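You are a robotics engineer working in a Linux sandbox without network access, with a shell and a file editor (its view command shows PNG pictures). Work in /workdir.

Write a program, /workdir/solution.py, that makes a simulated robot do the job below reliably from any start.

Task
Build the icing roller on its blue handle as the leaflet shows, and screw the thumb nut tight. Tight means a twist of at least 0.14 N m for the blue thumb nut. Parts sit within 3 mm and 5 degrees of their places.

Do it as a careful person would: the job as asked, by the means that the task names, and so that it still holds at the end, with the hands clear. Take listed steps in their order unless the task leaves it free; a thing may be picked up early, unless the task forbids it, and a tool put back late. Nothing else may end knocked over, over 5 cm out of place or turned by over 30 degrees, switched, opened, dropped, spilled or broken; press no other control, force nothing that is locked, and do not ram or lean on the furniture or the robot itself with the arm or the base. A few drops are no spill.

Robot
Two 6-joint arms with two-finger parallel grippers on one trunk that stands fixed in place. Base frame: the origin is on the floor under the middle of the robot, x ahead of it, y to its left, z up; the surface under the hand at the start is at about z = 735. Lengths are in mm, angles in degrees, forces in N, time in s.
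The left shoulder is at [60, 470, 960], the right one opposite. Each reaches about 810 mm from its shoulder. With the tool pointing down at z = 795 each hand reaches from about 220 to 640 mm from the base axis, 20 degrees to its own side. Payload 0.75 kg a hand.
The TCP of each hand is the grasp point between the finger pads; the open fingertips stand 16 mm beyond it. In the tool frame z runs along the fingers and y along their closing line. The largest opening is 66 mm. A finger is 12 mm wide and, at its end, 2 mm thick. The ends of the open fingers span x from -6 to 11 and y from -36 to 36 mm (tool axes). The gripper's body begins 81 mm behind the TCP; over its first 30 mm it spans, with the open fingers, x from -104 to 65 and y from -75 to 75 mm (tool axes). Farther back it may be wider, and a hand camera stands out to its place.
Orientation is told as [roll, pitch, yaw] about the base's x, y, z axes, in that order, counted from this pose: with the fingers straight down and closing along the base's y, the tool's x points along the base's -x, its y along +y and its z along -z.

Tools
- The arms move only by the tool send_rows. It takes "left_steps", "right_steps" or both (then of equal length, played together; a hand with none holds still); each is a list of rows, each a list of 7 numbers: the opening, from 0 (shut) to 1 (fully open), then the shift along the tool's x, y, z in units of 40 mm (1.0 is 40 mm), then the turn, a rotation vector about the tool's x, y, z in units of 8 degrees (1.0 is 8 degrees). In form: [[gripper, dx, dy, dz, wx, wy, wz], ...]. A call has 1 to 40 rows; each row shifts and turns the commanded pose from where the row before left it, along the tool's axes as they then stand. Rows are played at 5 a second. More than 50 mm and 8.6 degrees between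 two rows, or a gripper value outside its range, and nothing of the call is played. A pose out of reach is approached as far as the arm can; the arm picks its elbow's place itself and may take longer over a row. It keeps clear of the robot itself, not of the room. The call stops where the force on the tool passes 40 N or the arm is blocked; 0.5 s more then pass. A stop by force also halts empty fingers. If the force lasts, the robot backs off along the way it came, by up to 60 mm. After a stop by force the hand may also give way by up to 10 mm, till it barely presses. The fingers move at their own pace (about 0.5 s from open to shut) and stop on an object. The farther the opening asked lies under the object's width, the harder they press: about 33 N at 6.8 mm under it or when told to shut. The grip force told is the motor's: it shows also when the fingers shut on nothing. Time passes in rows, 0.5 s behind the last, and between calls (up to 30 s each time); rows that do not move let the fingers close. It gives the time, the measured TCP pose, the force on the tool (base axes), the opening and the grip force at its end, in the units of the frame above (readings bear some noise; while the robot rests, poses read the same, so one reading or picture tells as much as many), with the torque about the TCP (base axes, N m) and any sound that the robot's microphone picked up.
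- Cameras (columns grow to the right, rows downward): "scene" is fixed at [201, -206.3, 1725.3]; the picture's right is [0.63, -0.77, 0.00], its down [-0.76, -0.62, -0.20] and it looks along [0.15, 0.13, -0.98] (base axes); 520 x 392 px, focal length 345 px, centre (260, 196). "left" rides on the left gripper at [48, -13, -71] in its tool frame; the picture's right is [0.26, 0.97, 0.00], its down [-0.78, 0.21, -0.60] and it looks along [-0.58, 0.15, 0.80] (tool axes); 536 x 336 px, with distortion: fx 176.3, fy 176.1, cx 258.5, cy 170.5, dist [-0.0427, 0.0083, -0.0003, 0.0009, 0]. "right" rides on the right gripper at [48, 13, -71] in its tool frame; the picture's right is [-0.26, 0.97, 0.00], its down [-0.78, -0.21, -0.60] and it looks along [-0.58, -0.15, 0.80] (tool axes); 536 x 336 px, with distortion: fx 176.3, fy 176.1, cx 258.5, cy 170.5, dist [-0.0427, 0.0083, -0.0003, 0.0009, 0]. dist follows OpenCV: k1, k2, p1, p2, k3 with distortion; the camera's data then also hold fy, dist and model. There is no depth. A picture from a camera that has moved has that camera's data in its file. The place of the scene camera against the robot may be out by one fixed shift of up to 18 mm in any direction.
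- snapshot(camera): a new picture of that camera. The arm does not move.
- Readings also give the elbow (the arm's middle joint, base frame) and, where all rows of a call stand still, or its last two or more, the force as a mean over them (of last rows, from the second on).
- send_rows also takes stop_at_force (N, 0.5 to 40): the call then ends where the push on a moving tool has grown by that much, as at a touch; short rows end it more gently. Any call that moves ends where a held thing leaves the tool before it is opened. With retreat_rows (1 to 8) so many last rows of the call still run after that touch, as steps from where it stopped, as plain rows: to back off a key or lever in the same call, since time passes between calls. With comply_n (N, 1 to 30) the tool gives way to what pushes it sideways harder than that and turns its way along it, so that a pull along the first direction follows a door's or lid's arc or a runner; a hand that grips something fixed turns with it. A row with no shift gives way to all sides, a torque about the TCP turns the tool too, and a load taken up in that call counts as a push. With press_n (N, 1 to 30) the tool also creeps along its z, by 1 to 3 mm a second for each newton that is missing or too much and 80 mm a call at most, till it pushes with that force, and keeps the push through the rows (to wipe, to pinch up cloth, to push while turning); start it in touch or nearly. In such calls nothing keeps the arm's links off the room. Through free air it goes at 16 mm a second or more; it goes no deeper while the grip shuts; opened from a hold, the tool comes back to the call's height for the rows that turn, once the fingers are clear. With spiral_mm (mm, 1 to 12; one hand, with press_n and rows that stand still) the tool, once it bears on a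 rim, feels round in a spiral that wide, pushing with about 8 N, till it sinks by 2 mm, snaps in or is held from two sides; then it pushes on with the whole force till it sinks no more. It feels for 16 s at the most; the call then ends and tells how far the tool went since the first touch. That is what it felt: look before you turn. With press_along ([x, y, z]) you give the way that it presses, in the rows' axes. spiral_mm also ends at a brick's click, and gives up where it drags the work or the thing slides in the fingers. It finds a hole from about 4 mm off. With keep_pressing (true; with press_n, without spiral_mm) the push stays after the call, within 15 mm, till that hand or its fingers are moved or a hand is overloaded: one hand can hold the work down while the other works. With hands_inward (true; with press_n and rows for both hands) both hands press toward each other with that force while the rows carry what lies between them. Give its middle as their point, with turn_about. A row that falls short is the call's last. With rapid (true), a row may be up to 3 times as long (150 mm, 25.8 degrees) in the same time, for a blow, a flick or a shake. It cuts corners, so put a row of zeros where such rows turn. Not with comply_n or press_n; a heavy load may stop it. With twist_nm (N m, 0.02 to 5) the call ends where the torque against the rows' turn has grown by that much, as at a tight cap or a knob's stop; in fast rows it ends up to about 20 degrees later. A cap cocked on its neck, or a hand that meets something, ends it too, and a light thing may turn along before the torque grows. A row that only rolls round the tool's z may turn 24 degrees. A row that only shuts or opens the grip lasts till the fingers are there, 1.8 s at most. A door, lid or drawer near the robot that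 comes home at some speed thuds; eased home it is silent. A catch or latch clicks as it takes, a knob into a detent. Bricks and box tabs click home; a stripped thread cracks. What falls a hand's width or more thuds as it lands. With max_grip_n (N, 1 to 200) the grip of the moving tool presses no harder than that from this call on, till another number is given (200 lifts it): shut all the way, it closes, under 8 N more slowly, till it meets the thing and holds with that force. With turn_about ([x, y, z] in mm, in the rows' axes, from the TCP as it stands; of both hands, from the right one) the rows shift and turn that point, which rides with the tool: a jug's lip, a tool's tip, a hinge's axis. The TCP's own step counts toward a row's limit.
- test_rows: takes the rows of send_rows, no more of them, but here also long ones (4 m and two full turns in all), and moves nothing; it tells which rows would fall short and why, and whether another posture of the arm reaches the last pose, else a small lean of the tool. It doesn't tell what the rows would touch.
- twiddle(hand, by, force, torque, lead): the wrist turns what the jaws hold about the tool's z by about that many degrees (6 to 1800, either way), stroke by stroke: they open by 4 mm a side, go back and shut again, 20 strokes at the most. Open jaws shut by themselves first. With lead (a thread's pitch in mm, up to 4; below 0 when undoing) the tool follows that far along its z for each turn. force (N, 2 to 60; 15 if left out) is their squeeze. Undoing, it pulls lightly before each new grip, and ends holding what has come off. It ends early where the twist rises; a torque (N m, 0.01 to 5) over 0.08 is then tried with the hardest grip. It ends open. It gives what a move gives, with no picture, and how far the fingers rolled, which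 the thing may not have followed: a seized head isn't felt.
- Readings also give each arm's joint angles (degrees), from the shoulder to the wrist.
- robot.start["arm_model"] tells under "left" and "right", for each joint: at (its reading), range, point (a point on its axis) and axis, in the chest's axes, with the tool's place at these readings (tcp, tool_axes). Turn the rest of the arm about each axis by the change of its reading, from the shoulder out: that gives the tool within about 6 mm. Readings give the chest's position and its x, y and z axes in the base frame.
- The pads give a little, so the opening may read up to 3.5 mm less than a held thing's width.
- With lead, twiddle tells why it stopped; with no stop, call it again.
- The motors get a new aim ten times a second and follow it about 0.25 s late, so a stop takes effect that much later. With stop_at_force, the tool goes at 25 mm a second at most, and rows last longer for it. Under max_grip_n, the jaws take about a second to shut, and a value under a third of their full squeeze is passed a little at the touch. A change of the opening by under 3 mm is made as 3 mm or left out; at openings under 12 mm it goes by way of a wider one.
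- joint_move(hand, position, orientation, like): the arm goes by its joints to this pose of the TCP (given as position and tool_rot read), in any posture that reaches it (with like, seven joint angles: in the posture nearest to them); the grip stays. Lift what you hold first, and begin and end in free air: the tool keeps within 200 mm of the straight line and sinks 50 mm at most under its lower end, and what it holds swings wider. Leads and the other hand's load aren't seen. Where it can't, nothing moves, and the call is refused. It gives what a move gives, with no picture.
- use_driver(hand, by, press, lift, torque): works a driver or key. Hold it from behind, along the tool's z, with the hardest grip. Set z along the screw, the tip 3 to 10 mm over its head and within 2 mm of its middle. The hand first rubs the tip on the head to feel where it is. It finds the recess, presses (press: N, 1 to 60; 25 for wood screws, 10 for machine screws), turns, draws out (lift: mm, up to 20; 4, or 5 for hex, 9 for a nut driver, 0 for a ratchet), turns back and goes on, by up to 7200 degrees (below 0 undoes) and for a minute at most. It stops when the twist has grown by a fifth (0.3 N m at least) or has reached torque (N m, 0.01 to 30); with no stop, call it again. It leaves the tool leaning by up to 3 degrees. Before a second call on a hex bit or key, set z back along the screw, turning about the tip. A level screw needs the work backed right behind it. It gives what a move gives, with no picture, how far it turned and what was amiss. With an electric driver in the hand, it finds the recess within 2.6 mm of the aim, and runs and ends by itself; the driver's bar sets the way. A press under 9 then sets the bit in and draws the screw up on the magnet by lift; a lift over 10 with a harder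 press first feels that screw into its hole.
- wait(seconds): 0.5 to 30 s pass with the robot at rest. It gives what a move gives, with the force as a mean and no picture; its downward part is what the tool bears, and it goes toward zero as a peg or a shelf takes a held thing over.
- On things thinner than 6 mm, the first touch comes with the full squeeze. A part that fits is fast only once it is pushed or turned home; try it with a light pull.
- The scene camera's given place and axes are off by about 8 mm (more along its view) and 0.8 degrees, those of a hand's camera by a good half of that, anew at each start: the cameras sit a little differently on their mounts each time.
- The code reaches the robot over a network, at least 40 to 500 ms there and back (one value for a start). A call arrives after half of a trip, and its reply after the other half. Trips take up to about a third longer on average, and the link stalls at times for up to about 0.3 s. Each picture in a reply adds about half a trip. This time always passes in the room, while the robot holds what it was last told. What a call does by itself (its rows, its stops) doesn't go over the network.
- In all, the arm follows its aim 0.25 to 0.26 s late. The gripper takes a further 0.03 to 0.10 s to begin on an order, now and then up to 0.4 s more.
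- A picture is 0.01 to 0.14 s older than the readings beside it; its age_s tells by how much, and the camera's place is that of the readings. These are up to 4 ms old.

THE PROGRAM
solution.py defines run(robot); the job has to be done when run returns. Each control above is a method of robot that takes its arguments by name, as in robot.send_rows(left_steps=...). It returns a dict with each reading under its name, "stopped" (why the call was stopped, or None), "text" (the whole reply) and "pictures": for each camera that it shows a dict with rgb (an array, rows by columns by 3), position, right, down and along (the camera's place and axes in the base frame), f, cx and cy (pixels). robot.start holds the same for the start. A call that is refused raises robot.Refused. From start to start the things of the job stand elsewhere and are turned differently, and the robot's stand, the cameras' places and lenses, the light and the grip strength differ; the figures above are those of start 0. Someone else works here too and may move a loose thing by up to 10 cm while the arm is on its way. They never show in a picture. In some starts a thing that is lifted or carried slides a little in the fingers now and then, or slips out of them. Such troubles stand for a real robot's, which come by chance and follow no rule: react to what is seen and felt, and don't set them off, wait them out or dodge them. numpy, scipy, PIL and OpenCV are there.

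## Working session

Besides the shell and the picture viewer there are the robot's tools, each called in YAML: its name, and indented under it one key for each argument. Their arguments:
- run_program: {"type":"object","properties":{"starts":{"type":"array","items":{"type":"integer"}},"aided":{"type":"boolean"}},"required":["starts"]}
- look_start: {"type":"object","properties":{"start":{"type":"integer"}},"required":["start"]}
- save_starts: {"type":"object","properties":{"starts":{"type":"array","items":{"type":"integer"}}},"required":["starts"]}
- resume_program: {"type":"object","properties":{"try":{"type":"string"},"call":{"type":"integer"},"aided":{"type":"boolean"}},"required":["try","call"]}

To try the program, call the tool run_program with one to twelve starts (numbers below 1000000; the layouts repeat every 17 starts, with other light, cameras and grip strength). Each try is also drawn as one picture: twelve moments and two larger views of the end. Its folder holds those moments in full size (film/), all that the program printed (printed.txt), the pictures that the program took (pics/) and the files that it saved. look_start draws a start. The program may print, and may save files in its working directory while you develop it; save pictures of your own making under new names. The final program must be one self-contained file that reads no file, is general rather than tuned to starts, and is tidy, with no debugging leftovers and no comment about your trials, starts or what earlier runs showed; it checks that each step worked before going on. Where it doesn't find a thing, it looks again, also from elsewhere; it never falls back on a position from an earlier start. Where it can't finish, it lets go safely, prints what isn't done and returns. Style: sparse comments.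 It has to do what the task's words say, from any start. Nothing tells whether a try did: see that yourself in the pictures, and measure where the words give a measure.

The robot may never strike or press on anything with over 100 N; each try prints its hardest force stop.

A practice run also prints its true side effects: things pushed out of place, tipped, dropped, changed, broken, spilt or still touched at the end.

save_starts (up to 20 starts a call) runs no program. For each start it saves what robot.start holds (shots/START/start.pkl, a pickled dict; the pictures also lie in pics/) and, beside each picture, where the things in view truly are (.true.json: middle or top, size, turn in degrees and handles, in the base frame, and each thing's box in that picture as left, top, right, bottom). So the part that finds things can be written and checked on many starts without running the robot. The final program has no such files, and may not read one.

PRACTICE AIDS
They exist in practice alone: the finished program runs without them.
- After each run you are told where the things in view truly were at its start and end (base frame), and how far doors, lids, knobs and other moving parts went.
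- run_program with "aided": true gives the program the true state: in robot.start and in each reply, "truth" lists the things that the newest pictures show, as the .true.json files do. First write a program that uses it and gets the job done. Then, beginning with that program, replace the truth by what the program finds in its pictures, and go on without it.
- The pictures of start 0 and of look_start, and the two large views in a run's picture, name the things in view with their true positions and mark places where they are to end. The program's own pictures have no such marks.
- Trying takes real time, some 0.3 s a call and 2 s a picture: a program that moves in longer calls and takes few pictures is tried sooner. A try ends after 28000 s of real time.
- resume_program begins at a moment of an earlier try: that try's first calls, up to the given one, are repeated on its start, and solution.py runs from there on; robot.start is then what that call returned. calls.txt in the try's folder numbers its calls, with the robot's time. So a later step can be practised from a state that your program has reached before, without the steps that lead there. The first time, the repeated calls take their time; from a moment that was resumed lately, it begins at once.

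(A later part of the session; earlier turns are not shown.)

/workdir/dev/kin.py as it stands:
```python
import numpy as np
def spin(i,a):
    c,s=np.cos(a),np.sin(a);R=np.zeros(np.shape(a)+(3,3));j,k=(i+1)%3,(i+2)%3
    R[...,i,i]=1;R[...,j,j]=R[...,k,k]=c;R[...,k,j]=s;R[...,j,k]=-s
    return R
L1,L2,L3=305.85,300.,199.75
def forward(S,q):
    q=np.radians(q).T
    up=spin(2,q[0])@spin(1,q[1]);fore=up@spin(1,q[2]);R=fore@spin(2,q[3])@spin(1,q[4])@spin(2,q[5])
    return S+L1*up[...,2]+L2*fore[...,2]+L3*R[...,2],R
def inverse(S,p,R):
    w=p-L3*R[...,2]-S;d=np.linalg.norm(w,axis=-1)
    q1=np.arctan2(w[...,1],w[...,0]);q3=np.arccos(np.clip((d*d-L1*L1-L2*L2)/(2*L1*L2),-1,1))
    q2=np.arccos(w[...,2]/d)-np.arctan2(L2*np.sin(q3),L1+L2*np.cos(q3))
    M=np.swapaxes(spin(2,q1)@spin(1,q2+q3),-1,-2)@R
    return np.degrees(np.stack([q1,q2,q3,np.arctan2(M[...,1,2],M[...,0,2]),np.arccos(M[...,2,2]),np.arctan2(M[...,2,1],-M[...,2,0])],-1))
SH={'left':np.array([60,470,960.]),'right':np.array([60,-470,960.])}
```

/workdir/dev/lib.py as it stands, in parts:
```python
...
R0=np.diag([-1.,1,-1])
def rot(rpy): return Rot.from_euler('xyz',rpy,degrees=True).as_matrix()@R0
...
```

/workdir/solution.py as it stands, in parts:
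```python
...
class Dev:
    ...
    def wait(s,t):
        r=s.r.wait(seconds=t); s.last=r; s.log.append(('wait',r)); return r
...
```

```bash
cd /workdir; for f in dev/t6.py dev/t8.py dev/t10.py dev/mont.py solution.py; do echo "#### $f"; cat $f; done
```

```text
#### dev/t6.py
from vis import *
import sys
NAME={'white guide ring':'white','pink pearl ring':'pink','black spacer':'black','teal zigzag ring':'teal','purple wave ring':'purple','blue thumb nut':'blue','orange ribbed ring':'orange'}
def truth_map(log):
    T={}
    for e in log:
        r=e[1] if e[0]=='start' else e[2] if e[0]=='snap' else None
        if r:
            for t in r.get('truth',[]):
                if t['name'] in NAME: T[tuple(t['centre'])]=(NAME[t['name']],np.array([*t['centre'][:2],TABLE+KINDS[NAME[t['name']]][1]]))
    return list(T.values())
def moved(v,x):
    c=Cam.__new__(Cam); c.__dict__.update(v.__dict__); c.p=v.p+x[:3]; c.R=Rot.from_rotvec(x[3:6],degrees=True).as_matrix()@v.R; return c
def pnp(v,pairs):
    X=np.array([p[1] for p in pairs]);U=np.array([p[0]['uv'] for p in pairs])
    s=least_squares(lambda x:np.r_[(moved(v,x).proj(X)-U).ravel(),x[:3]/40,x[3:]/15],np.zeros(6),loss='soft_l1',f_scale=.5)
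    return s.x,np.linalg.norm(moved(v,s.x).proj(X)-U,axis=1)
def match(v,F,T):
    P=[]
    for f in F:
        if f['miss']>.33 or not .85<f['ratio']<1.17 or f['seen']<.6: continue
        c=[(np.linalg.norm(v.proj(X)-f['uv']),X) for k,X in T if k==f['kind']]
        d,X=min(c,key=lambda a:a[0])
        if d<45: P.append((f,X))
    return P
if __name__=='__main__':
  for s in sys.argv[1:]:
    log=pickle.load(open(f'/workdir/runs/006_start{s}/log.pkl','rb')); T=truth_map(log); out=[]
    for e in log:
        if e[0]!='snap' or e[1]=='scene': continue
        v=View(e[2]['pictures'][e[1]]).prep(); p0,Rr=v.p.copy(),v.R.copy()
        P=match(v,find_rings(v),T)
        if len(P)>=3:
            x,r=pnp(v,P)
            while r.max()>3 and len(P)>3: P.pop(r.argmax()); x,r=pnp(v,P)
            m=moved(v,x); v.p,v.R=m.p,m.R
            P=[p for p in match(v,find_rings(v),T) if np.linalg.norm(v.proj(p[1])-p[0]['uv'])<3]
            free=[fit_disc(v,f['kind'],f['c'],free=(1,3)) for f,_ in P]
            v.p,v.R=p0,Rr
            if len(P)>=3:
                x,r=pnp(v,P)
                out.append(dict(h=e[1],pic={k:a for k,a in e[2]['pictures'][e[1]].items() if k!='rgb'},rd={k:a for k,a in e[3].items() if k not in('truth','pictures')},P=P,x=x,r=r,free=free))
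    pickle.dump((log[0][1]['arm_model'],out),open(f'cal{s}.pkl','wb'))
#### dev/t8.py
from t6 import *
J=[0,1,3,4,5,6]
def fk(m,q):
    R=np.eye(3);t=np.zeros(3);P=[];A=[]
    for j,i in enumerate(J):
        a=np.array(m['axis'][i]);a/=np.linalg.norm(a);p=np.array(m['point'][i])+[0,0,960]
        P.append(R@p+t);A.append(R@a)
        Q=Rot.from_rotvec(a*(q[j]-m['at'][i]),degrees=True).as_matrix()
        t=t+R@(p-Q@p);R=R@Q
    return R@(np.array(m['tcp'])+[0,0,960])+t,R@np.array(m['tool_axes']).T,np.array(P),np.array(A)
def grav(m,q):
    p,R,P,A=fk(m,q)
    masses=[(1,.8,(P[1]+P[2])/2),(2,.35,P[2]*.5+P[3]*.5),(3,.4,P[3]*.3+P[4]*.7),(5,.7,p-R[:,2]*115-R[:,0]*10)]
    return np.array([sum(np.cross(x-P[j],[0,0,-9.81*w])@A[j] for k,w,x in masses if k>=j) for j in range(6)])/1000
if __name__=='__main__':
 for s in (0,3,24,29):
  am,out=pickle.load(open(f'cal{s}.pkl','rb'))
  for h in('right','left'):
    O=[o for o in out if o['h']==h and len(o['P'])>=4 and o['r'].max()<1]; m=am[h]
    D=[];prevq=None
    for o in O:
        q=np.array(o['rd'][h+'_joint angles'])[J]; p,R,P,A=fk(m,q); pr=np.array(o['rd'][h+'_position']);Rr=rot(o['rd'][h+'_tool_rot']); c=Cam(o['pic'])
        o.update(q=q,tau=grav(m,q),P_=P,A_=A,pr=pr,Rr=Rr,c=c)
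        D.append(np.r_[p-pr,Rot.from_matrix(R@Rr.T).as_rotvec(degrees=True),Rr.T@(c.p-pr)])
    D=np.array(D);print(s,h,len(O),'fk-read',D.mean(0),D.std(0))
    def pose(o,x):
        dq=np.radians(x[:6]+x[15:21]*o['tau'])
        w=dq@o['A_']; t=sum(dq[j]*np.cross(o['A_'][j],o['pr']-o['P_'][j]) for j in range(6))+x[6:9]
        Q=Rot.from_rotvec(w).as_matrix()@Rot.from_rotvec(x[21:24],degrees=True).as_matrix(); c=o['c']; v=moved(c,np.zeros(6))
        t=t+np.cross(np.radians(x[21:24]),o['pr']-o['P_'][1])
        v.p=o['pr']+t+Q@(c.p-o['pr']+o['Rr']@x[9:12]); v.R=Q@o['Rr']@Rot.from_rotvec(x[12:15],degrees=True).as_matrix()@o['Rr'].T@c.R
        return v
    for name,sd in (('offs',np.r_[[3]*6,[.01]*3,[4]*3,[.5]*3,[.001]*6,[.001]*3]),('offs+grav',np.r_[[3]*6,[.01]*3,[4]*3,[.5]*3,[1]*6,[.001]*3]),('all',np.r_[[3]*6,[20]*3,[4]*3,[.5]*3,[1]*6,[1]*3])):
        def res(x): return np.concatenate([(pose(o,x).proj(np.array([p[1] for p in o['P']]))-np.array([p[0]['uv'] for p in o['P']])).ravel() for o in O])
        so=least_squares(lambda x:np.r_[res(x*sd)*2,x],np.zeros(24)); x=so.x*sd
        E=np.array([np.r_[moved(o['c'],o['x']).p-pose(o,x).p,Rot.from_matrix(moved(o['c'],o['x']).R@pose(o,x).R.T).as_rotvec(degrees=True)] for o in O])
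        print('   ',name,'rms %.2f'%res(x).std(),'q',x[:6],'b',x[6:9],x[21:],'m',x[9:15],'k',x[15:21],'E',E.std(0))
#### dev/t10.py
from vis import *
from mont import mont
def mount(h):
    s=1 if h=='right' else -1
    z=np.array([-.5769,-.1528*s,.8024]);x=np.array([-.256*s,.9667,0]);z/=np.linalg.norm(z);x/=np.linalg.norm(x)
    return np.array([48,12.75*s,-70.7]),np.c_[x,np.cross(z,x),z]
TIP=np.array([[14,12,-12],[8.5,1.5,15.5],[-1.5,.5,15.5],[-8,0,-25.]])
def edges(tip,op):
    P=[];T=[]
    for s in(1,-1):
        V=(tip+[0,op/2,0])*[1,s,1]
        for i,n in((0,10),(1,4),(2,10)):
            k=np.linspace(.25,.75,n) if i==1 else np.linspace(.08,.92,n)
            P.append(V[i]+k[:,None]*(V[i+1]-V[i]));T.append(np.tile((V[i+1]-V[i])*s,(n,1)))
    return np.vstack(P),np.vstack(T)
def normals(v,P,T):
    uv=v.proj(P);t=v.proj(P+T*.01)-uv;n=np.c_[t[:,1],-t[:,0]]
    return uv,n/np.linalg.norm(n,axis=1)[:,None]
def locate(pic,h,op,tip):
    v=View(pic);p0,v.R=mount(h);v.p=p0
    g=(v.rgb.astype(np.float32).mean(2)/255)**2.2; lg=np.log(cv2.GaussianBlur(g,(0,0),1)+.01)
    P,T=edges(tip,op);uv,n=normals(v,P,T)
    if n[12,0]*(uv[12,0]-uv[36,0])>0: n=-n;T=-T
    G=np.mgrid[-14:15:1.5,-14:15:1.5,-14:15:2].reshape(3,-1).T
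    U=v.proj(P[None]-G[:,None])
    sc=np.minimum(v.sample(lg,U+n*3)-v.sample(lg,U-n*3),1.5).mean(1)
    d=G[sc.argmax()]
    for w in(5,3.5,3):
        v.p=p0+d;uv,n=normals(v,P,T);ts=np.linspace(-w,w,25)
        pr=v.sample(g,uv[:,None]+ts[None,:,None]*n[:,None]);a,b=pr[:,:3].mean(1),pr[:,-3:].mean(1)
        e=w-2*w/24*(np.clip((pr-a[:,None])/(b-a+1e-6)[:,None],0,1).sum(1)-.5);ok=b>3*a
        tg=uv+e[:,None]*n;v.p=p0
        s=least_squares(lambda d:((v.proj(P-d)-tg)*n).sum(1)[ok],d,loss='soft_l1',f_scale=.3);d=s.x
    return d,tg,n,ok,s.fun,v
if __name__=='__main__':
    items=[]
    for s in range(57):
        d=pickle.load(open(f'/workdir/shots/{s}/start.pkl','rb'))
        for h in('left','right'): items.append(((s,h),d['pictures'][h],h,d[h+'_opening']))
    for s in(0,3,24,29):
      for h in('left','right'):
        L=[e for e in pickle.load(open(f'/workdir/runs/006_start{s}/log.pkl','rb')) if e[0]=='snap' and e[1]==h]
        for i in (0,1): items.append(((s,h),L[i][2]['pictures'][h],h,L[i][3][h+'_opening']))
    keys=sorted(set(i[0] for i in items)); tip=TIP.copy()
    for rnd in range(4):
        Z=[locate(p,h,op,tip) for k,p,h,op in items]
        print('rms',np.percentile([np.sqrt(np.mean(z[4]**2)) for z in Z],[50,90,100]),'ok',np.percentile([z[3].sum() for z in Z],[0,10,50]))
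        D=np.zeros((len(keys),6))
        for it,z in zip(items,Z): D[keys.index(it[0]),:3]=z[0]
        from scipy.sparse import lil_matrix
        def res(x,sp=False):
            t=x[:12].reshape(4,3);D=x[12:].reshape(-1,6);out=[];idx=[]
            for (k,p,h,op),z in zip(items,Z):
                d=D[keys.index(k)];v=z[5];p0,R=mount(h);v.p=p0+d[:3];v.R=Rot.from_rotvec(d[3:],degrees=True).as_matrix()@R
                r=((v.proj(edges(t,op)[0])-z[1])*z[2]).sum(1)[z[3]]/.3; out.append(r/(1+(r/2)**2)**.25);idx+=[keys.index(k)]*len(r)
            out.append((D/[3.5,3.5,3.5,.35,.35,.35]).ravel());idx+=list(np.repeat(np.arange(len(keys)),6))
            out.append([(t[0,2]+12)*10,(t[3,2]+25)*10,(t[1,2]-t[2,2])*3,(t[2,1]-.5)*.1])
            r=np.concatenate(out)
            if sp:
                S=lil_matrix((len(r),len(x)));S[:,:12]=1
                for i,k in enumerate(idx): S[i,12+6*k:18+6*k]=1
                return S
            return r
        x=np.r_[tip.ravel(),D.ravel()]
        so=least_squares(res,x,jac_sparsity=res(x,True),max_nfev=25,x_scale='jac');tip=so.x[:12].reshape(4,3);D=so.x[12:].reshape(-1,6);print(tip.tolist(),D.mean(0),D.std(0))
    for s in(0,3,24,29):
      for h in('right','left'): print(s,h,D[keys.index((s,h))],[z[0] for it,z in zip(items,Z) if it[0]==(s,h)])
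    print(np.abs(D).max(0))
#### dev/mont.py
import sys,cv2,numpy as np,os
def mont(files,out,cols=3,scale=1):
    ims=[]
    for f in files:
        im=cv2.imread(f) if isinstance(f,str) else f
        if scale!=1: im=cv2.resize(im,None,fx=scale,fy=scale,interpolation=cv2.INTER_CUBIC)
        if isinstance(f,str): cv2.putText(im,os.path.basename(f)[:-4],(3,15),0,0.5,(0,0,255),1)
        ims.append(im)
    H=max(i.shape[0] for i in ims);W=max(i.shape[1] for i in ims)
    rows=(len(ims)+cols-1)//cols
    o=np.zeros((rows*H,cols*W,3),np.uint8)
    for k,i in enumerate(ims): o[k//cols*H:k//cols*H+i.shape[0],k%cols*W:k%cols*W+i.shape[1]]=i
    cv2.imwrite(out,o)
if __name__=='__main__':
    mont(sys.argv[3:],'/workdir/view/m.png',int(sys.argv[1]),float(sys.argv[2]))
#### solution.py
import numpy as np, pickle
from scipy.spatial.transform import Rotation as Rot
np.set_printoptions(precision=1,suppress=True,linewidth=170)
R0=np.diag([-1.,1,-1])
def rot(rpy): return Rot.from_euler('xyz',rpy,degrees=True).as_matrix()@R0
class Dev:
    def __init__(s,robot):
        s.r=robot; s.last=dict(robot.start); s.log=[('start',robot.start)]
        s.cmd={h:(np.array(s.last[h+'_position']),rot(s.last[h+'_tool_rot'])) for h in('left','right')}
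        s.g={'left':1,'right':1}
    def rows(s,h,pts,g,step=35,ang=7):
        p0,Ra=s.cmd[h];out=[]
        for p,R in pts:
            rv=Rot.from_matrix(Ra.T@R).as_rotvec(degrees=True)
            n=int(max(1,np.ceil(np.linalg.norm(p-p0)/step),np.ceil(np.linalg.norm(rv)/ang)))
            for i in range(n):
                Ri=Ra@Rot.from_rotvec(rv*i/n,degrees=True).as_matrix()
                out.append([g,*(Ri.T@(p-p0)/n/40),*(rv/n/8)])
            p0,Ra=p,R
        return [[float(x) for x in r] for r in out]
    def path(s,h,pts,g=None,step=35,**k):
        if g is not None: s.g[h]=g
        pts=[(np.array(p,float),R if np.ndim(R)==2 else rot(R)) for p,R in pts]
        rr=s.rows(h,pts,s.g[h],step)
        while rr:
            r=s.r.send_rows(**{h+'_steps':rr[:40]},**k); rr=rr[40:]
        s.cmd[h]=pts[-1]; s.last=r; s.log.append(('go',h,pts[-1],r))
        if r['stopped']: print('STOPPED',r['stopped'])
        return r
    def go(s,h,p,R,g=None,**k): return s.path(h,[(p,R)],g,**k)
    def wait(s,t):
        r=s.r.wait(seconds=t); s.last=r; s.log.append(('wait',r)); return r
    def snap(s,c):
        r=s.r.snapshot(camera=c); s.log.append(('snap',c,r,s.last)); return r
    def err(s,h): return np.array(s.last[h+'_position'])-s.cmd[h][0]
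    def save(s): pickle.dump(s.log,open('log.pkl','wb'))
def run(robot):
    d=Dev(robot)
    T=robot.start['truth']
    rs=np.random.RandomState(int(robot.start['right_position'][0]*10))
    H=np.array([440,-150.])
    for t in T:
        if t['name']=='roller handle': H=np.array(t['centre'][:2])
    for h,sg in (('right',-1),('left',1)):
        o='left' if h=='right' else 'right'
        d.go(o,[300,-sg*480,1080],[0,0,0])
        d.go(h,[330,sg*200,1040],[0,0,0])
        for g in (0.7,0.4,0.,1.):
            d.go(h,[330,sg*200,1040],[0,0,0],g=g); d.wait(0.5); d.snap(h)
        n=0
        while n<(26 if h=='right' else 14):
            p=np.array([rs.uniform(230,H[0]+30),rs.uniform(-380,-30) if h=='right' else rs.uniform(-20,150),rs.uniform(810,1040)])
            if np.hypot(*(p[:2]-H))<150 and p[2]<990: continue
            if p[0]>H[0]-30 and p[2]<990: continue
            az=np.degrees(np.arctan2(p[1]-sg*470,p[0]-60))
            R=Rot.from_euler('z',az,degrees=True).as_matrix()@Rot.from_euler('xy',[rs.uniform(-15,15),rs.uniform(-15,10)],degrees=True).as_matrix()@Rot.from_euler('z',rs.uniform(-80,80)-az*.5,degrees=True).as_matrix()@R0
            w=p-200*R[:,2]
            if np.linalg.norm(w-[60,sg*470,960])>585: continue
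            c=d.cmd[h]; up=np.r_[c[0][:2],max(1010,c[0][2])]
            d.path(h,[(up,c[1]),(np.r_[p[:2],max(1010,p[2])],R),(p,R),(p,R),(p,R)]); d.snap(h); n+=1
        c=d.cmd[h]; d.go(h,np.r_[c[0][:2],1040],c[1])
    d.go('right',[300,-480,1080],[0,0,0])
    d.go('left',[300,300,1100],[0,0,0])
    d.go('left',[300,200,1100],[0,0,-90])
    d.go('left',[300,150,1120],[0,-50,-90])
    for yaw in (0,45,90,135,-45,-90):
        d.go('right',[320,-130,1030],[0,0,yaw]); d.snap('left'); d.snap('scene')
    d.save()
```

```bash
cd /workdir; cat runs/006_start29/printed.txt | head -50; cat > dev/t13.py <<'E'
from lib import *
log=pickle.load(open('/workdir/runs/006_start29/log.pkl','rb'))
for i,e in enumerate(log):
    if e[0]=='go' and e[1]=='left':
        r=e[3];p,R=e[2]
        print(i,p,np.array(r['left_position'])-p,Rot.from_matrix(rot(r['left_tool_rot'])@R.T).as_rotvec(degrees=True),r['left_joint angles'],r['stopped'], r['text'][:0])
E
cd dev; python t13.py
```

```text
1 [ 300.  480. 1080.] [ 1.9  2.7 -5.7] [-0.9  0.4 -0.1] [-3.8, -21.8, 0.0, 109.2, 0.9, 93.0, -3.8] None 
69 [ 330.  200. 1040.] [-4.8  6.7  2.9] [-0.7  0.   0. ] [44.5, 2.5, 0.0, 90.2, 0.5, 86.8, 44.4] None 
70 [ 330.  200. 1040.] [-3.7  4.7  2.9] [-0.8 -0.2 -0.1] [44.6, 2.7, 0.0, 90.0, 0.5, 86.6, 44.5] None 
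73 [ 330.  200. 1040.] [-3.5  4.6  3. ] [-0.8 -0.2 -0.1] [44.6, 2.8, 0.0, 89.9, 0.5, 86.6, 44.5] None 
76 [ 330.  200. 1040.] [-3.8  4.1  2.8] [-0.8  0.  -0.1] [44.7, 2.9, 0.0, 89.8, 0.6, 86.7, 44.5] None 
79 [ 330.  200. 1040.] [-3.6  4.   3. ] [-0.9  0.  -0.1] [44.6, 2.9, 0.0, 89.7, 0.6, 86.8, 44.5] None 
82 [314.59 140.04 988.74] [-0.89  1.26  7.86] [-1.2  -0.18  0.14] [58.5, 9.1, 0.0, 91.6, -13.3, 76.2, -42.7] None 
84 [ 312.92   57.06 1010.06] [-1.22  1.24  6.04] [-0.3  -0.26 -0.17] [55.1, 29.7, 0.0, 56.1, 8.4, 99.3, 104.6] None 
86 [232.1   82.64 864.03] [ 1.4  -0.74 10.17] [-1.07 -0.47  0.18] [70.6, 16.9, 0.0, 105.5, -13.1, 50.7, 65.0] None 
88 [275.    20.41 971.44] [-0.4  -0.31 10.26] [-1.03 -0.37 -0.33] [68.5, 37.2, 0.0, 50.3, -10.3, 101.5, 99.7] None 
90 [293.07  -5.47 885.57] [ -3.27   6.97 129.93] [-1.96 -3.23 13.68] [68.6, 53.3, 0.0, 13.9, -14.6, 121.7, -1.6] None 
92 [303.06  46.08 882.45] [-13.76 -44.38 127.25] [  8.97  11.21 -56.12] [68.6, 53.3, 0.0, 15.3, -14.5, 121.2, -1.6] None 
94 [ 278.25   -4.16 1026.11] [ 11.05   5.86 -16.91] [ 29.6    8.6  -60.13] [68.6, 53.3, 0.0, 15.4, -14.4, 121.1, -1.6] None 
96 [339.43  38.03 911.3 ] [-50.73 -35.73 102.5 ] [ 8.15 -4.31 -5.4 ] [68.6, 53.3, 0.0, 14.3, -14.4, 121.8, -2.2] None 
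98 [356.26  35.51 840.94] [-68.16 -32.21 176.76] [ 12.35  -0.91 -22.88] [68.6, 53.4, 0.0, 13.3, -14.5, 122.5, -2.4] None 
100 [247.02  -7.75 945.18] [40.98 11.25 72.72] [ 14.44  18.91 -81.25] [68.6, 53.3, 0.0, 13.3, -14.5, 122.6, -2.4] None 
102 [241.28 141.83 958.74] [  46.62 -138.03   59.26] [  23.46   -1.77 -101.31] [68.6, 53.4, 0.0, 13.3, -14.5, 122.7, -2.5] None 
104 [ 393.83   67.79 1033.98] [-106.43  -63.29  -13.68] [ 28.6    0.67 -73.58] [68.6, 53.4, 0.0, 12.7, -14.6, 123.3, -2.5] None 
106 [295.21  -0.57 838.7 ] [-52.61 150.97  16.3 ] [ 27.94  -0.26 -73.87] [72.6, 24.7, 0.0, 102.0, -24.1, 74.0, -74.4] None 
108 [ 306.81   83.13 1013.54] [-27.41  13.27  20.86] [ 28.07   0.14 -73.93] [69.2, 32.6, 0.0, 53.6, -24.3, 118.3, -111.9] None 
110 [ 306.81   83.13 1040.  ] [-32.51   7.07  17.8 ] [ 28.07   0.16 -73.84] [69.9, 34.7, 0.0, 45.5, -25.5, 124.2, -113.9] None 
112 [ 300.  300. 1100.] [ -14.7 -209.8  -33.4] [  21.09   42.89 -161.46] [68.7, 35.9, 0.0, 41.4, -26.2, 125.5, -110.4] None 
113 [ 300.  200. 1100.] [-35.6 -52.  -11.1] [  26.21   36.43 -139.47] [68.4, 20.9, 0.0, 62.4, -24.9, 121.6, -175.0] None 
114 [ 300.  150. 1120.] [-41.4   5.6 -20.7] [  43.71  -23.97 -149.02] [68.3, 20.9, 0.0, 60.9, -24.9, 125.5, -175.4] None 
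```

View /workdir/start0/pics/000_scene.png

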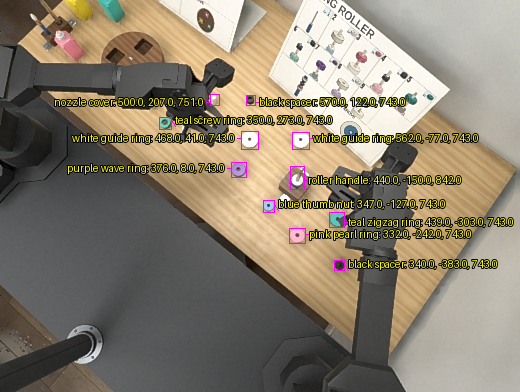

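```bash
cd /workdir/dev; cat > t13.py <<'E'
from lib import *
log=pickle.load(open('/workdir/runs/006_start29/log.pkl','rb'))
for i in (88,90,92,104,106,112,114):
    e=log[i]; print(i,e[2][0],Rot.from_matrix(e[2][1]@R0).as_euler('xyz',degrees=True)); print(e[3]['text']); print([k for k in e[3] if k not in log[88][3]])
print(log[0][1]['arm_model']['left'])
E
python t13.py; sed -n 85,100p ../runs/006_start29/calls.txt | cut -c1-300
```

```text
88 [275.    20.41 971.44] [  8.19 -11.93  31.91]
t: 147.7
left_position: [274.6, 20.1, 981.7]
left_tool_rot: [7.1, -11.7, 31.8]
left_ft_force: [0.1, -3.9, 5.4]
left_mean force: [0.75, -2.24, 5.56]
left_wrist_torque: [0.32, 0.04, 0.03]
left_opening: 66.1
left_grasp_force: 0.0
left_joint angles: [68.5, 37.2, 0.0, 50.3, -10.3, 101.5, 99.7]
left_elbow: [144.0, 257.0, 1163.0]
right_position: [301.1, -479.3, 1080.4]
right_tool_rot: [0.2, 0.1, -0.1]
right_ft_force: [3.2, -0.6, -0.3]
right_mean force: [3.16, 0.05, 0.0]
right_wrist_torque: [0.02, -0.09, -0.01]
right_opening: 66.1
right_grasp_force: 0.1
right_joint angles: [-2.4, -22.1, 0.0, 108.3, 0.2, 93.9, -2.3]
right_elbow: [2.0, -468.0, 1259.9]
left joints allow a turn about the tool's z of: [270.0, -70.0]
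chest position: [-0.1, 0.1, 960.0]
chest axes: [[1.0, 0.0, 0.0], [0.0, 1.0, 0.0], [0.0, 0.0, 1.0]]
[]
90 [293.07  -5.47 885.57] [ 10.93  11.26 -76.59]
t: 151.8
left_position: [289.8, 1.5, 1015.5]
left_tool_rot: [13.3, 8.3, -62.5]
left_ft_force: [-1.1, 6.4, -0.4]
left_wrist_torque: [-0.1, -0.04, 0.04]
left_opening: 66.1
left_grasp_force: 0.0
left_joint angles: [68.6, 53.3, 0.0, 13.9, -14.6, 121.7, -1.6]
left_elbow: [161.0, 212.9, 1090.9]
left hand out of reach, approached as far as the arm can: row 17 (row 17: the arm is stretched; short by 4.0 mm and 7.0 degrees)
right_position: [301.0, -479.3, 1080.6]
right_tool_rot: [0.2, 0.1, -0.1]
right_ft_force: [3.5, -0.8, -0.7]
right_wrist_torque: [0.03, -0.02, -0.01]
right_opening: 66.1
right_grasp_force: 0.0
right_joint angles: [-2.4, -22.1, 0.0, 108.3, 0.2, 93.9, -2.3]
right_elbow: [2.0, -468.0, 1259.9]
left joints allow a turn about the tool's z of: [170.0, -170.0]
chest position: [-0.1, 0.1, 960.0]
chest axes: [[1.0, 0.0, 0.0], [0.0, 1.0, 0.0], [0.0, 0.0, 1.0]]
['left hand out of reach, approached as far as the arm can']
92 [303.06  46.08 882.45] [12.38 -4.65 -6.24]
t: 152.7
left_position: [289.3, 1.7, 1009.7]
left_tool_rot: [13.4, 9.1, -62.6]
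left_ft_force: [3.2, -6.7, 0.9]
left_wrist_torque: [0.29, 0.05, 0.08]
left_opening: 66.1
left_grasp_force: 0.0
left_joint angles: [68.6, 53.3, 0.0, 15.3, -14.5, 121.2, -1.6]
left_elbow: [160.9, 212.9, 1092.0]
left hand out of reach, approached as far as the arm can: row 1 (row 1: the arm is stretched; short by 29.0 mm and 0.0 degrees)
right_position: [301.0, -479.3, 1080.7]
right_tool_rot: [0.2, 0.1, -0.1]
right_ft_force: [2.7, -1.2, -0.8]
right_wrist_torque: [0.0, -0.05, -0.02]
right_opening: 66.1
right_grasp_force: 0.0
right_joint angles: [-2.4, -22.1, 0.0, 108.3, 0.2, 93.9, -2.3]
right_elbow: [2.0, -468.0, 1259.9]
left joints allow a turn about the tool's z of: [170.0, -170.0]
chest position: [-0.1, 0.1, 960.0]
chest axes: [[1.0, 0.0, 0.0], [0.0, 1.0, 0.0], [0.0, 0.0, 1.0]]
['left hand out of reach, approached as far as the arm can']
104 [ 393.83   67.79 1033.98] [-10.54  -3.53  10.89]
t: 158.2
left_position: [287.4, 4.5, 1020.3]
left_tool_rot: [13.1, 8.9, -63.0]
left_ft_force: [-0.9, 3.8, -0.8]
left_wrist_torque: [-0.32, -0.03, -0.08]
left_opening: 66.1
left_grasp_force: 0.0
left_joint angles: [68.6, 53.4, 0.0, 12.7, -14.6, 123.3, -2.5]
left_elbow: [161.2, 213.1, 1091.0]
left hand out of reach, approached as far as the arm can: row 1 (row 1: the arm is stretched; short by 25.0 mm and 0.0 degrees)
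right_position: [300.9, -479.3, 1080.8]
right_tool_rot: [0.2, 0.0, -0.1]
right_ft_force: [2.3, -0.3, 0.3]
right_wrist_torque: [0.03, -0.06, 0.03]
right_opening: 66.1
right_grasp_force: 0.1
right_joint angles: [-2.4, -22.2, 0.0, 108.3, 0.2, 93.9, -2.3]
right_elbow: [2.0, -468.0, 1259.9]
left joints allow a turn about the tool's z of: [170.0, -170.0]
chest position: [-0.1, 0.1, 960.0]
chest axes: [[1.0, 0.0, 0.0], [0.0, 1.0, 0.0], [0.0, 0.0, 1.0]]
['left hand out of reach, approached as far as the arm can']
106 [295.21  -0.57 838.7 ] [ -3.23   2.42 -83.19]
t: 163.3
left_position: [242.6, 150.4, 855.0]
left_tool_rot: [-17.3, 24.6, -161.8]
left_ft_force: [-0.2, -0.7, 5.2]
left_mean force: [-0.14, -1.72, 5.16]
left_wrist_torque: [0.27, 0.11, 0.12]
left_opening: 66.1
left_grasp_force: 0.2
left_joint angles: [72.6, 24.7, 0.0, 102.0, -24.1, 74.0, -74.4]
left_elbow: [114.1, 299.0, 1208.0]
right_position: [300.8, -479.3, 1080.9]
right_tool_rot: [0.2, 0.0, -0.1]
right_ft_force: [2.2, 0.2, -0.3]
right_mean force: [2.29, 0.07, -0.18]
right_wrist_torque: [-0.02, -0.02, -0.04]
right_opening: 66.1
right_grasp_force: 0.1
right_joint angles: [-2.4, -22.2, 0.0, 108.3, 0.2, 93.9, -2.3]
right_elbow: [2.0, -468.0, 1259.9]
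left joints allow a turn about the tool's z of: [100.0, -250.0]
chest position: [-0.1, 0.1, 960.0]
chest axes: [[1.0, 0.0, 0.0], [0.0, 1.0, 0.0], [0.0, 0.0, 1.0]]
[]
112 [ 300.  300. 1100.] [0. 0. 0.]
t: 168.9
left_position: [285.3, 90.2, 1066.6]
left_tool_rot: [-28.6, 16.8, -172.2]
left_ft_force: [-8.5, 23.2, -8.8]
left_wrist_torque: [-0.27, -0.03, -0.17]
left_opening: 66.1
left_grasp_force: 0.1
left_joint angles: [68.7, 35.9, 0.0, 41.4, -26.2, 125.5, -110.4]
left_elbow: [141.1, 261.0, 1167.8]
left hand out of reach, approached as far as the arm can: row 2 (row 2: joint 5 at its end (1 is at the shoulder); short by 15.0 mm and 7.0 degrees)
right_position: [300.7, -479.4, 1081.1]
right_tool_rot: [0.2, -0.1, -0.1]
right_ft_force: [1.9, 0.3, -0.6]
right_wrist_torque: [0.03, -0.03, -0.03]
right_opening: 66.1
right_grasp_force: 0.1
right_joint angles: [-2.4, -22.2, 0.0, 108.3, 0.2, 93.9, -2.3]
right_elbow: [2.0, -468.0, 1259.9]
left joints allow a turn about the tool's z of: [60.0, -280.0]
chest position: [-0.1, 0.1, 960.0]
chest axes: [[1.0, 0.0, 0.0], [0.0, 1.0, 0.0], [0.0, 0.0, 1.0]]
['left hand out of reach, approached as far as the arm can']
114 [ 300.  150. 1120.] [ -0. -50. -90.]
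t: 172.6
left_position: [258.6, 155.6, 1099.3]
left_tool_rot: [-28.8, -21.7, 131.7]
left_ft_force: [-6.4, 14.7, -8.1]
left_wrist_torque: [-0.23, -0.2, -0.11]
left_opening: 66.1
left_grasp_force: 0.1
left_joint angles: [68.3, 20.9, 0.0, 60.9, -24.9, 125.5, -175.4]
left_elbow: [120.0, 319.0, 1219.1]
left hand out of reach, approached as far as the arm can: row 2 (row 2: joint 5, 6 at its end (1 is at the shoulder); short by 6.0 mm and 6.0 degrees)
right_position: [300.7, -479.4, 1081.2]
right_tool_rot: [0.2, -0.1, -0.1]
right_ft_force: [1.1, -0.5, 0.4]
right_wrist_torque: [0.01, -0.03, -0.04]
right_opening: 66.1
right_grasp_force: 0.1
right_joint angles: [-2.4, -22.3, 0.0, 108.3, 0.2, 93.9, -2.3]
right_elbow: [1.0, -468.1, 1259.9]
left joints allow a turn about the tool's z of: [0.0, -350.0]
chest position: [-0.1, 0.1, 960.0]
chest axes: [[1.0, 0.0, 0.0], [0.0, 1.0, 0.0], [0.0, 0.0, 1.0]]
['left hand out of reach, approached as far as the arm can']
{'at': [63.05, 36.4, 0.0, 34.24, 0.02, 110.15, 62.91], 'range': [[-175.0, 175.0], [-104.0, 70.0], [0.0, 0.0], [2.0, 178.0], [-175.0, 175.0], [-105.0, 126.0], [-175.0, 175.0]], 'point': [[60.0, 470.0, -48.0], [60.0, 470.0, 0.0], [60.0, 470.0, 0.0], [162.4, 268.6, 206.1], [247.9, 100.4, 272.4], [290.7, 16.3, 305.5], [290.0, 17.5, 200.8]], 'axis': [[0.0, 0.0, -1.0], [0.8914, 0.4532, 0.0], [0.0, 0.0, 0.0], [0.8914, 0.4532, 0.0], [-0.4276, 0.841, -0.3314], [0.8914, 0.4531, -0.0002], [0.0065, -0.0123, 0.9999]], 'slides': [False, False, False, False, False, False, False], 'tcp': [289.5, 18.7, 105.8], 'tool_axes': [[-1.0, 0.0017, 0.0058], [0.0018, 0.9999, 0.0123], [-0.0057, 0.0123, -0.9999]]}
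85 139.6 s snapshot
86 143.8 s send_rows
87 143.9 s snapshot
88 147.7 s send_rows
89 147.8 s snapshot
90 151.8 s send_rows
91 151.9 s snapshot
92 152.7 s send_rows
93 152.8 s snapshot
94 153.6 s send_rows
95 153.7 s snapshot
96 154.7 s send_rows
97 154.8 s snapshot
98 155.6 s send_rows
99 155.7 s snapshot
100 156.5 s send_rows
```

```bash
cd /workdir/dev; cat t11.py; cat t12.py; ls ../shots/3 ../shots/3/pics; python - <<'E'
import json
print(open('/workdir/shots/3/pics/000_scene.true.json').read()[:2500])
E
```

```text
from t6 import *
from mont import mont
ims=[]
def circ(c,r): return np.array(c)+r*RING
def box(c,a,b,z0,z1):
    V=np.array([[c[0]+i*a,c[1]+j*b,z] for z in(z0,z1) for i,j in((1,1),(1,-1),(-1,-1),(-1,1))])
    return [V[:4],V[4:]]+[V[[i,i+4]] for i in range(4)]
cands=[]
for s,H in((0,(440,-150)),(3,(440,-150)),(24,(440,-150)),(29,(390,-150))):
    am,out=pickle.load(open(f'cal{s}.pkl','rb'))
    log=[e for e in pickle.load(open(f'/workdir/runs/006_start{s}/log.pkl','rb')) if e[0]=='snap']
    for o in out:
        if len(o['P'])<5: continue
        v=moved(Cam(o['pic']),o['x']); v.rgb=[e[2]['pictures'][e[1]]['rgb'] for e in log if np.allclose(e[2]['pictures'][e[1]]['position'],o['pic']['position'])][0]
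        U=v.proj(np.array([[*H,735],[*H,944.]]))
        d=cv2.remap(v.rgb,*[np.linspace(U[0,i],U[1,i],10).astype(np.float32)[None] for i in (0,1)],1)[0].max(1)
        if (U>10).all() and (U<[525,325]).all() and (d[5:]>70).all(): cands.append((np.linalg.norm(v.p-[*H,850]),v,H))
cands.sort(key=lambda a:a[0])
for _,v,H in cands[:8]:
    U=v.proj(np.array([[*H,735],[*H,944.]]));c=U.mean(0);k=max(np.abs(U[0]-U[1]).max()*.5+32,55);f=400/(2*k)
    M=np.array([[f,0,200-f*c[0]],[0,f,200-f*c[1]]]);im=cv2.warpAffine(v.rgb[:,:,::-1],M,(400,400),flags=cv2.INTER_CUBIC);raw=im.copy()
    for L in box(H,30,30,735,785)+box(H,11,11,785,811)+[circ([*H,815],15),circ([*H,944],4),circ([*H,930],4.5)]:
        cv2.polylines(im,[((v.proj(L)*f+M[:,2])*8).astype(np.int32)],True,(0,0,255),1,cv2.LINE_AA,3)
    ims+=[raw,im]
mont(ims[:12],'/workdir/view/m.png',4)
from t6 import *
from kin import *
from mont import mont
for s in(0,3,24,29):
    log=pickle.load(open(f'/workdir/runs/006_start{s}/log.pkl','rb'))
    for h in('right','left'):
        E=[];D=[]
        for e in log:
            if e[0]=='go' and e[1]==h:
                r=e[3];q=inverse(SH[h],np.array(r[h+'_position']),rot(r[h+'_tool_rot']));E.append(q-inverse(SH[h],*e[2]));D.append(np.abs(q)-np.abs(np.array(r[h+'_joint angles'])[[0,1,3,4,5,6]]))
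        print(s,h,'lo',np.percentile(E,5,axis=0),'hi',np.percentile(E,95,axis=0),np.median(D,0))
ims=[]
for s,H,yaw in((14,(633,-249),-85),(16,(718,-264),-85),(2,None,0),(9,None,0)):
    d=pickle.load(open(f'/workdir/shots/{s}/start.pkl','rb'));v=Cam(d['pictures']['scene']);im=cv2.resize(v.rgb[:,:,::-1],None,fx=1.5,fy=1.5,interpolation=cv2.INTER_CUBIC)
    Ls=[np.array([[150,y,833] for y in range(-600,601,50)]),np.array([[-100,-600,833],[150,-600,833]])]
    if H:
        R=spin(2,np.radians(yaw+90));Ls.append(np.array([[-96,-210,735],[-96,210,735],[38,210,1000],[38,-210,1000],[-96,-210,735]])@R.T+[*H,0])
    for L in Ls: cv2.polylines(im,[(v.proj(L)*1.5).astype(np.int32)],False,(0,0,255),1,cv2.LINE_AA)
    ims.append(im)
mont(ims,'/workdir/view/m.png',2)
../shots/3:
pics
start.pkl

../shots/3/pics:
000_left.json
000_left.png
000_left.true.json
000_right.json
000_right.png
000_right.true.json
000_scene.json
000_scene.png
000_scene.true.json
{"time_s": 0.0, "things": [{"name": "white guide ring", "centre": [403.0, -339.0, 743.0], "size": [50.0, 50.0, 16.0], "yaw": -22.0, "tilt": 0, "foot_top_z": [735.0, 751.0], "box": [301, 134, 321, 154]}, {"name": "pink pearl ring", "centre": [594.0, -63.0, 743.0], "size": [44.0, 42.0, 16.0], "yaw": -46.0, "tilt": 0, "foot_top_z": [735.0, 751.0], "box": [178, 122, 195, 138]}, {"name": "black spacer", "centre": [530.0, -56.0, 743.0], "size": [26.0, 25.0, 16.0], "yaw": 47.0, "tilt": 0, "foot_top_z": [735.0, 751.0], "box": [190, 145, 199, 152]}, {"name": "teal zigzag ring", "centre": [552.0, -203.0, 743.0], "size": [44.0, 42.0, 16.0], "yaw": 120.0, "tilt": 0, "foot_top_z": [735.0, 751.0], "box": [232, 112, 248, 128]}, {"name": "black spacer", "centre": [260.0, 53.0, 743.0], "size": [26.0, 25.0, 16.0], "yaw": 18.0, "tilt": 0, "foot_top_z":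 [735.0, 751.0], "box": [197, 254, 208, 265]}, {"name": "purple wave ring", "centre": [446.0, 16.0, 743.0], "size": [44.0, 42.0, 16.0], "yaw": -78.0, "tilt": 0, "foot_top_z": [735.0, 751.0], "box": [179, 187, 192, 198]}, {"name": "white guide ring", "centre": [297.0, -79.0, 743.0], "size": [50.0, 50.0, 16.0], "yaw": -134.0, "tilt": 0, "foot_top_z": [735.0, 751.0], "box": [233, 212, 253, 233]}, {"name": "blue thumb nut", "centre": [384.0, -38.0, 743.0], "size": [31.0, 29.0, 17.0], "yaw": 29.0, "tilt": 0, "foot_top_z": [735.0, 752.0], "box": [207, 194, 220, 207]}, {"name": "roller handle", "centre": [440.0, -150.0, 842.0], "size": [30.0, 30.0, 204.0], "yaw": -90.0, "tilt": 0, "foot_top_z": [740.0, 944.0], "box": [234, 132, 248, 164]}, {"name": "nozzle cover", "centre": [370.0, 207.0, 751.0], "size": [25.0, 24.0, 31.0], "yaw": -90.0, "tilt": 0, "foot_top_z": [735.0, 766.0]}, {"name": "nozzle cover", "centre": [435.0, 207.0, 751.0], "size": [25.0, 24.0, 31.0], "yaw": -90.0, "tilt": 0, "foot_top_z": [735.0, 766.0], "box": [112, 222, 118, 230]}, {"name": "nozzle cover", "centre": [500.0, 207.0, 751.0], "size": [25.0, 24.0, 31.0], "yaw": -90.0, "tilt": 0, "foot_top_z": [735.0, 766.0], "box": [101, 200, 113, 211]}, {"name": "teal screw ring", "centre": [350.0, 273.0, 743.0], "size": [33.0, 33.0, 16.0], "yaw": -90.0, "tilt": 0, "foot_top_z": [735.0, 751.0]}, {"name": "yellow screw ring", "centre": [420.0, 273.0, 743.0], "size": [33.0, 33.0, 16.0], "yaw": -90.0, "tilt": 0, "foot_top_z": [735.0, 751.0], "box": [88, 237, 103, 251]}, {"name": "orange ribbed ring", "centre": [520.0, -270.0, 743.0], "size": [44.0, 42.0, 16.0], "yaw": -90.0, "
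```

```bash
cd /workdir/dev; cat > t14.py <<'E'
import json,glob,numpy as np,pickle
L={}
for s in range(57):
    for f in glob.glob(f'/workdir/shots/{s}/pics/*.true.json'):
        for t in json.load(open(f))['things']:
            L.setdefault(s%17,{})[(t['name'],tuple(t['centre'][:2]))]=t
pickle.dump(L,open('layouts.pkl','wb'))
short={'white guide ring':'W','pink pearl ring':'P','black spacer':'K','teal zigzag ring':'T','purple wave ring':'U','blue thumb nut':'N','orange ribbed ring':'o','roller handle':'H'}
for k in range(17):
    print(k,' '.join(f"{short[n]}({c[0]:.0f},{c[1]:.0f})" for (n,c),t in sorted(L[k].items()) if n in short))
    if k in(0,4,16,5,14): print('     ',' '.join(f"{n}({c[0]:.0f},{c[1]:.0f};{t['size'][0]:.0f}x{t['size'][1]:.0f}x{t['size'][2]:.0f},{t['yaw']:.0f})" for (n,c),t in sorted(L[k].items()) if n not in short))
    else: print('     ',' '.join(f"{n}({c[0]:.0f},{c[1]:.0f},{t['yaw']:.0f})" for (n,c),t in sorted(L[k].items()) if 'leaf' in n))
E
python t14.py
```

```text
0 K(340,-383) K(570,122) N(347,-127) o(520,-270) P(332,-242) U(376,8) U(376,9) H(440,-150) T(439,-303) T(440,-303) W(468,41) W(562,-77)
      nozzle cover(370,207;25x24x31,-90) nozzle cover(435,207;25x24x31,-90) nozzle cover(500,207;25x24x31,-90) pink screw ring(490,273;33x33x16,-90) piping nozzle(370,340;22x21x34,-90) teal screw ring(350,273;33x33x16,-90) yellow screw ring(420,273;33x33x16,-90)
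1 K(364,-254) K(539,-198) N(379,-374) o(470,-270) P(548,-117) P(548,-116) U(472,-63) U(472,-62) H(390,-150) T(289,-459) W(306,-230) W(536,112) W(536,113)
      
2 K(325,-235) K(521,-21) N(460,-406) o(470,-270) P(463,86) U(261,-216) H(390,-150) T(462,-345) T(462,-344) W(289,127) W(495,-157)
      roller leaflet(690,-100,-94)
3 K(260,53) K(530,-56) N(384,-38) o(520,-270) P(594,-63) U(446,16) H(440,-150) T(552,-203) W(297,-79) W(403,-339) W(403,-338)
      
4 K(332,351) K(593,-60) N(452,99) o(523,141) P(498,231) U(399,-54) H(382,170) T(290,197) W(236,40) W(550,25)
      roller leaflet(694,318;420x193x265,-42)
5 K(415,-80) K(590,-161) K(590,-160) N(348,-125) o(570,-270) P(555,92) P(555,93) U(517,-50) H(490,-150) T(397,-309) T(397,-308) W(324,-10) W(406,15)
      nozzle cover(420,207;25x24x31,-90) nozzle cover(485,207;25x24x31,-90) nozzle cover(550,207;25x24x31,-90) pink screw ring(540,273;33x33x16,-90) piping nozzle(420,340;22x21x34,-90) teal screw ring(400,273;33x33x16,-90) yellow screw ring(470,273;33x33x16,-90)
6 K(272,90) K(293,-57) N(390,-348) o(470,-270) P(502,29) U(275,-253) H(390,-150) T(291,-391) W(351,-277) W(485,-76)
      
7 K(314,84) K(346,23) N(362,-222) o(520,-270) P(495,114) U(548,34) H(440,-150) T(563,-157) W(273,-155) W(432,-62)
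      
8 K(296,408) K(547,50) N(432,324) P(211,227) U(465,82) H(417,205) T(484,-37) W(271,107) W(297,278)
      roller leaflet(663,303,-45)
9 K(354,-45) K(418,-265) N(325,-275) o(470,-320) P(234,-228) U(331,44) H(390,-200) T(245,-340) W(230,27) W(388,-338)
      
10 K(338,-22) K(407,-106) N(530,-210) o(570,-270) P(547,-72) U(363,-366) H(490,-150) T(614,-374) W(369,88) W(445,-447)
      
11 K(373,-163) K(520,-29) K(520,-28) N(457,-66) o(570,-270) P(627,-186) P(627,-185) U(338,-102) H(490,-150) T(470,-380) W(426,48) W(427,47) W(497,-277)
      
12 K(314,-143) K(423,-75) N(302,-17) o(470,-270) P(229,-18) U(382,-240) H(390,-150) T(458,-374) W(336,-402) W(461,22)
      roller leaflet(691,-66,-91)
13 K(378,-327) K(471,158) N(332,-100) o(570,-270) P(623,-104) U(411,-197) H(490,-150) T(461,-27) W(341,85) W(359,-20) W(359,-19)
      
14 K(296,113) K(453,-77) N(259,-305) o(470,-270) P(374,-243) U(231,-157) H(390,-150) T(342,-47) W(259,38) W(308,-435)
      nozzle cover(320,207;25x24x31,-90) nozzle cover(385,207;25x24x31,-90) nozzle cover(450,207;25x24x31,-90) pink screw ring(440,273;33x33x16,-90) roller leaflet(633,-249;420x193x265,-85) teal screw ring(300,273;33x33x16,-90) yellow screw ring(370,273;33x33x16,-90)
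15 K(334,-23) K(360,56) N(298,-186) o(470,-270) P(564,-269) U(282,-119) U(282,-118) H(390,-150) T(546,-194) W(389,-467) W(390,-467) W(528,128)
      
16 K(441,-2) K(474,-371) N(460,-267) o(520,-270) P(552,66) U(375,61) H(440,-150) T(541,-355) W(360,-251) W(360,-91)
      nozzle cover(370,207;25x24x31,-90) nozzle cover(435,207;25x24x31,-90) nozzle cover(500,207;25x24x31,-90) piping nozzle(370,340;22x21x34,-90) piping nozzle(435,340;22x21x34,-90) roller leaflet(718,-264;420x193x265,-85) teal screw ring(350,273;33x33x16,-90) yellow screw ring(420,273;33x33x16,-90)
```

```bash
cd /workdir; cat dev/kin.py - > solution.py <<'E'
import pickle
from scipy.spatial.transform import Rotation as Rot
np.set_printoptions(precision=2,suppress=True,linewidth=170)
R0=np.diag([-1.,1,-1])
def rot(rpy): return Rot.from_euler('xyz',rpy,degrees=True).as_matrix()@R0
BAND=np.array([.3,1.1,.75,.55,.55,.65])
class Arm:
    def __init__(s,r,h):
        s.r,s.h,s.S=r,h,SH[h]; s.g=1; s.log=[]; s.note(r.start); s.cmd=s.q.copy()
    def note(s,r):
        s.last=r; s.p=np.array(r[s.h+'_position']); s.R=rot(r[s.h+'_tool_rot']); s.q=inverse(s.S,s.p,s.R)
        if r.get('stopped') or any('reach' in k for k in r): print('!!',r['text'])
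        return r
    def jump(s,q):
        p,R=forward(s.S,q)
        r=s.note(s.r.joint_move(hand=s.h,position=p.tolist(),orientation=Rot.from_matrix(R@R0).as_euler('xyz',degrees=True).tolist())); s.cmd=q; return r
    def play(s,Q,**k):
        P,R=forward(s.S,np.vstack([s.cmd,Q]))
        rows=np.c_[np.full(len(Q),s.g),np.einsum('nij,ni->nj',R[:-1],np.diff(P,axis=0))/40,Rot.from_matrix(R[:-1].transpose(0,2,1)@R[1:]).as_rotvec(degrees=True)/8]
        for i in range(0,len(rows),40): s.note(s.r.send_rows(**{s.h+'_steps':rows[i:i+40].tolist()},**k))
        s.cmd=np.array(Q[-1])
    def line(s,q,step=3):
        n=int(np.abs(q-s.cmd).max()/step)+1
        return np.linspace(s.cmd,q,n+1)[1:]
    def rep(s,tag,q):
        print('%-8s'%tag,s.q-q,s.p-forward(s.S,q)[0],np.array(s.last[s.h+'_ft_force']),s.last['t'])
def dither(q,hi,lo,n,hold):
    A=np.linspace(hi,lo,n)*(-1)**np.arange(n)
    return np.vstack([q+np.repeat(A,hold)[:,None]*BAND*[1,1,-1,1,1,1],q])
def run(robot):
    a=Arm(robot,'right'); rs=np.random.RandomState(1)
    def ik(p,yaw=0): return inverse(a.S,np.array(p,float),rot([0,0,yaw]))
    q=ik([300,-400,1000]); r=a.jump(q); a.rep('jump',q); print(r['text'])
    a.play(dither(q,1.6,.7,10,2)); a.rep('d2',q)
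    for i in range(15):
        q=ik([rs.uniform(260,380),rs.uniform(-450,-270),rs.uniform(800,980)] if i%2 else [rs.uniform(250,300),rs.uniform(-100,-20),rs.uniform(800,950)],rs.uniform(-30,60))
        q0=a.q.copy(); a.play(a.line(q)); a.rep('plain',q); m=i%5
        if m==0: a.play(dither(q,1.6,.7,10,2)); a.rep('d2',q)
        if m==1: a.play(dither(q,2,.8,14,1)); a.rep('d1',q)
        if m==2: a.play(dither(q,3,1,14,1)); a.rep('d1big',q)
        if m==3: a.play(dither(q,2,.8,8,2)); a.rep('d2b',q)
        if m==4:
            for k in range(3):
                e=q-a.q; c=q+BAND*np.sign(e)*(np.abs(e)>.04)
                a.play([c,c,c,q]); a.rep('inv',q)
        a.note(robot.wait(seconds=3)); a.rep(' wait',q)
    q=ik([300,-400,900]); a.play(a.line(q))
    c=q+BAND*3; a.play([c]*3); a.rep('step',c)
    for t in(.5,1,2,4,8): a.note(robot.wait(seconds=t)); a.rep(' creep',c)
    print('--- touch')
    a.g=0; q=ik([250,-470,790]); a.play(a.line(q)); a.play(dither(q,1.6,.7,10,2)); a.rep('d2',q)
    for z in(770,760,755,750,745,740):
        q=ik([250,-470,z]); a.play(a.line(q)); a.play(dither(q,1.6,.7,10,2)); a.rep('z%d'%z,q)
    q=ik([250,-470,780]); a.play(a.line(q)); a.play(dither(q,1.6,.7,10,2)); a.rep('d2',q)
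    r=a.note(robot.send_rows(right_steps=[[0,0,0,0,0,0,0]]*15,press_n=6)); a.rep('press',q); print(r['text'])
    r=a.note(robot.send_rows(right_steps=[[0,0,0,0,0,0,0]]*3)); a.rep('still',q)
    r=a.note(robot.send_rows(right_steps=[[0,0,0,-1,0,0,0]])); a.rep('up40',q)
    a.play(dither(q,1.6,.7,10,2)); a.rep('d2',q)
    r=a.jump(q); a.rep('jump',q); a.play(dither(q,1.6,.7,10,2)); a.rep('d2',q)
    r=a.note(robot.send_rows(right_steps=[[0,0,0,.1,0,0,0]]*15,stop_at_force=15)); a.rep('stop',q)
    r=a.note(robot.send_rows(right_steps=[[0,0,0,-1,0,0,0]])); a.rep('up40',q)
    a.play(dither(q,1.6,.7,10,2)); a.rep('d2',q)
E
```

```text
(no output)
```

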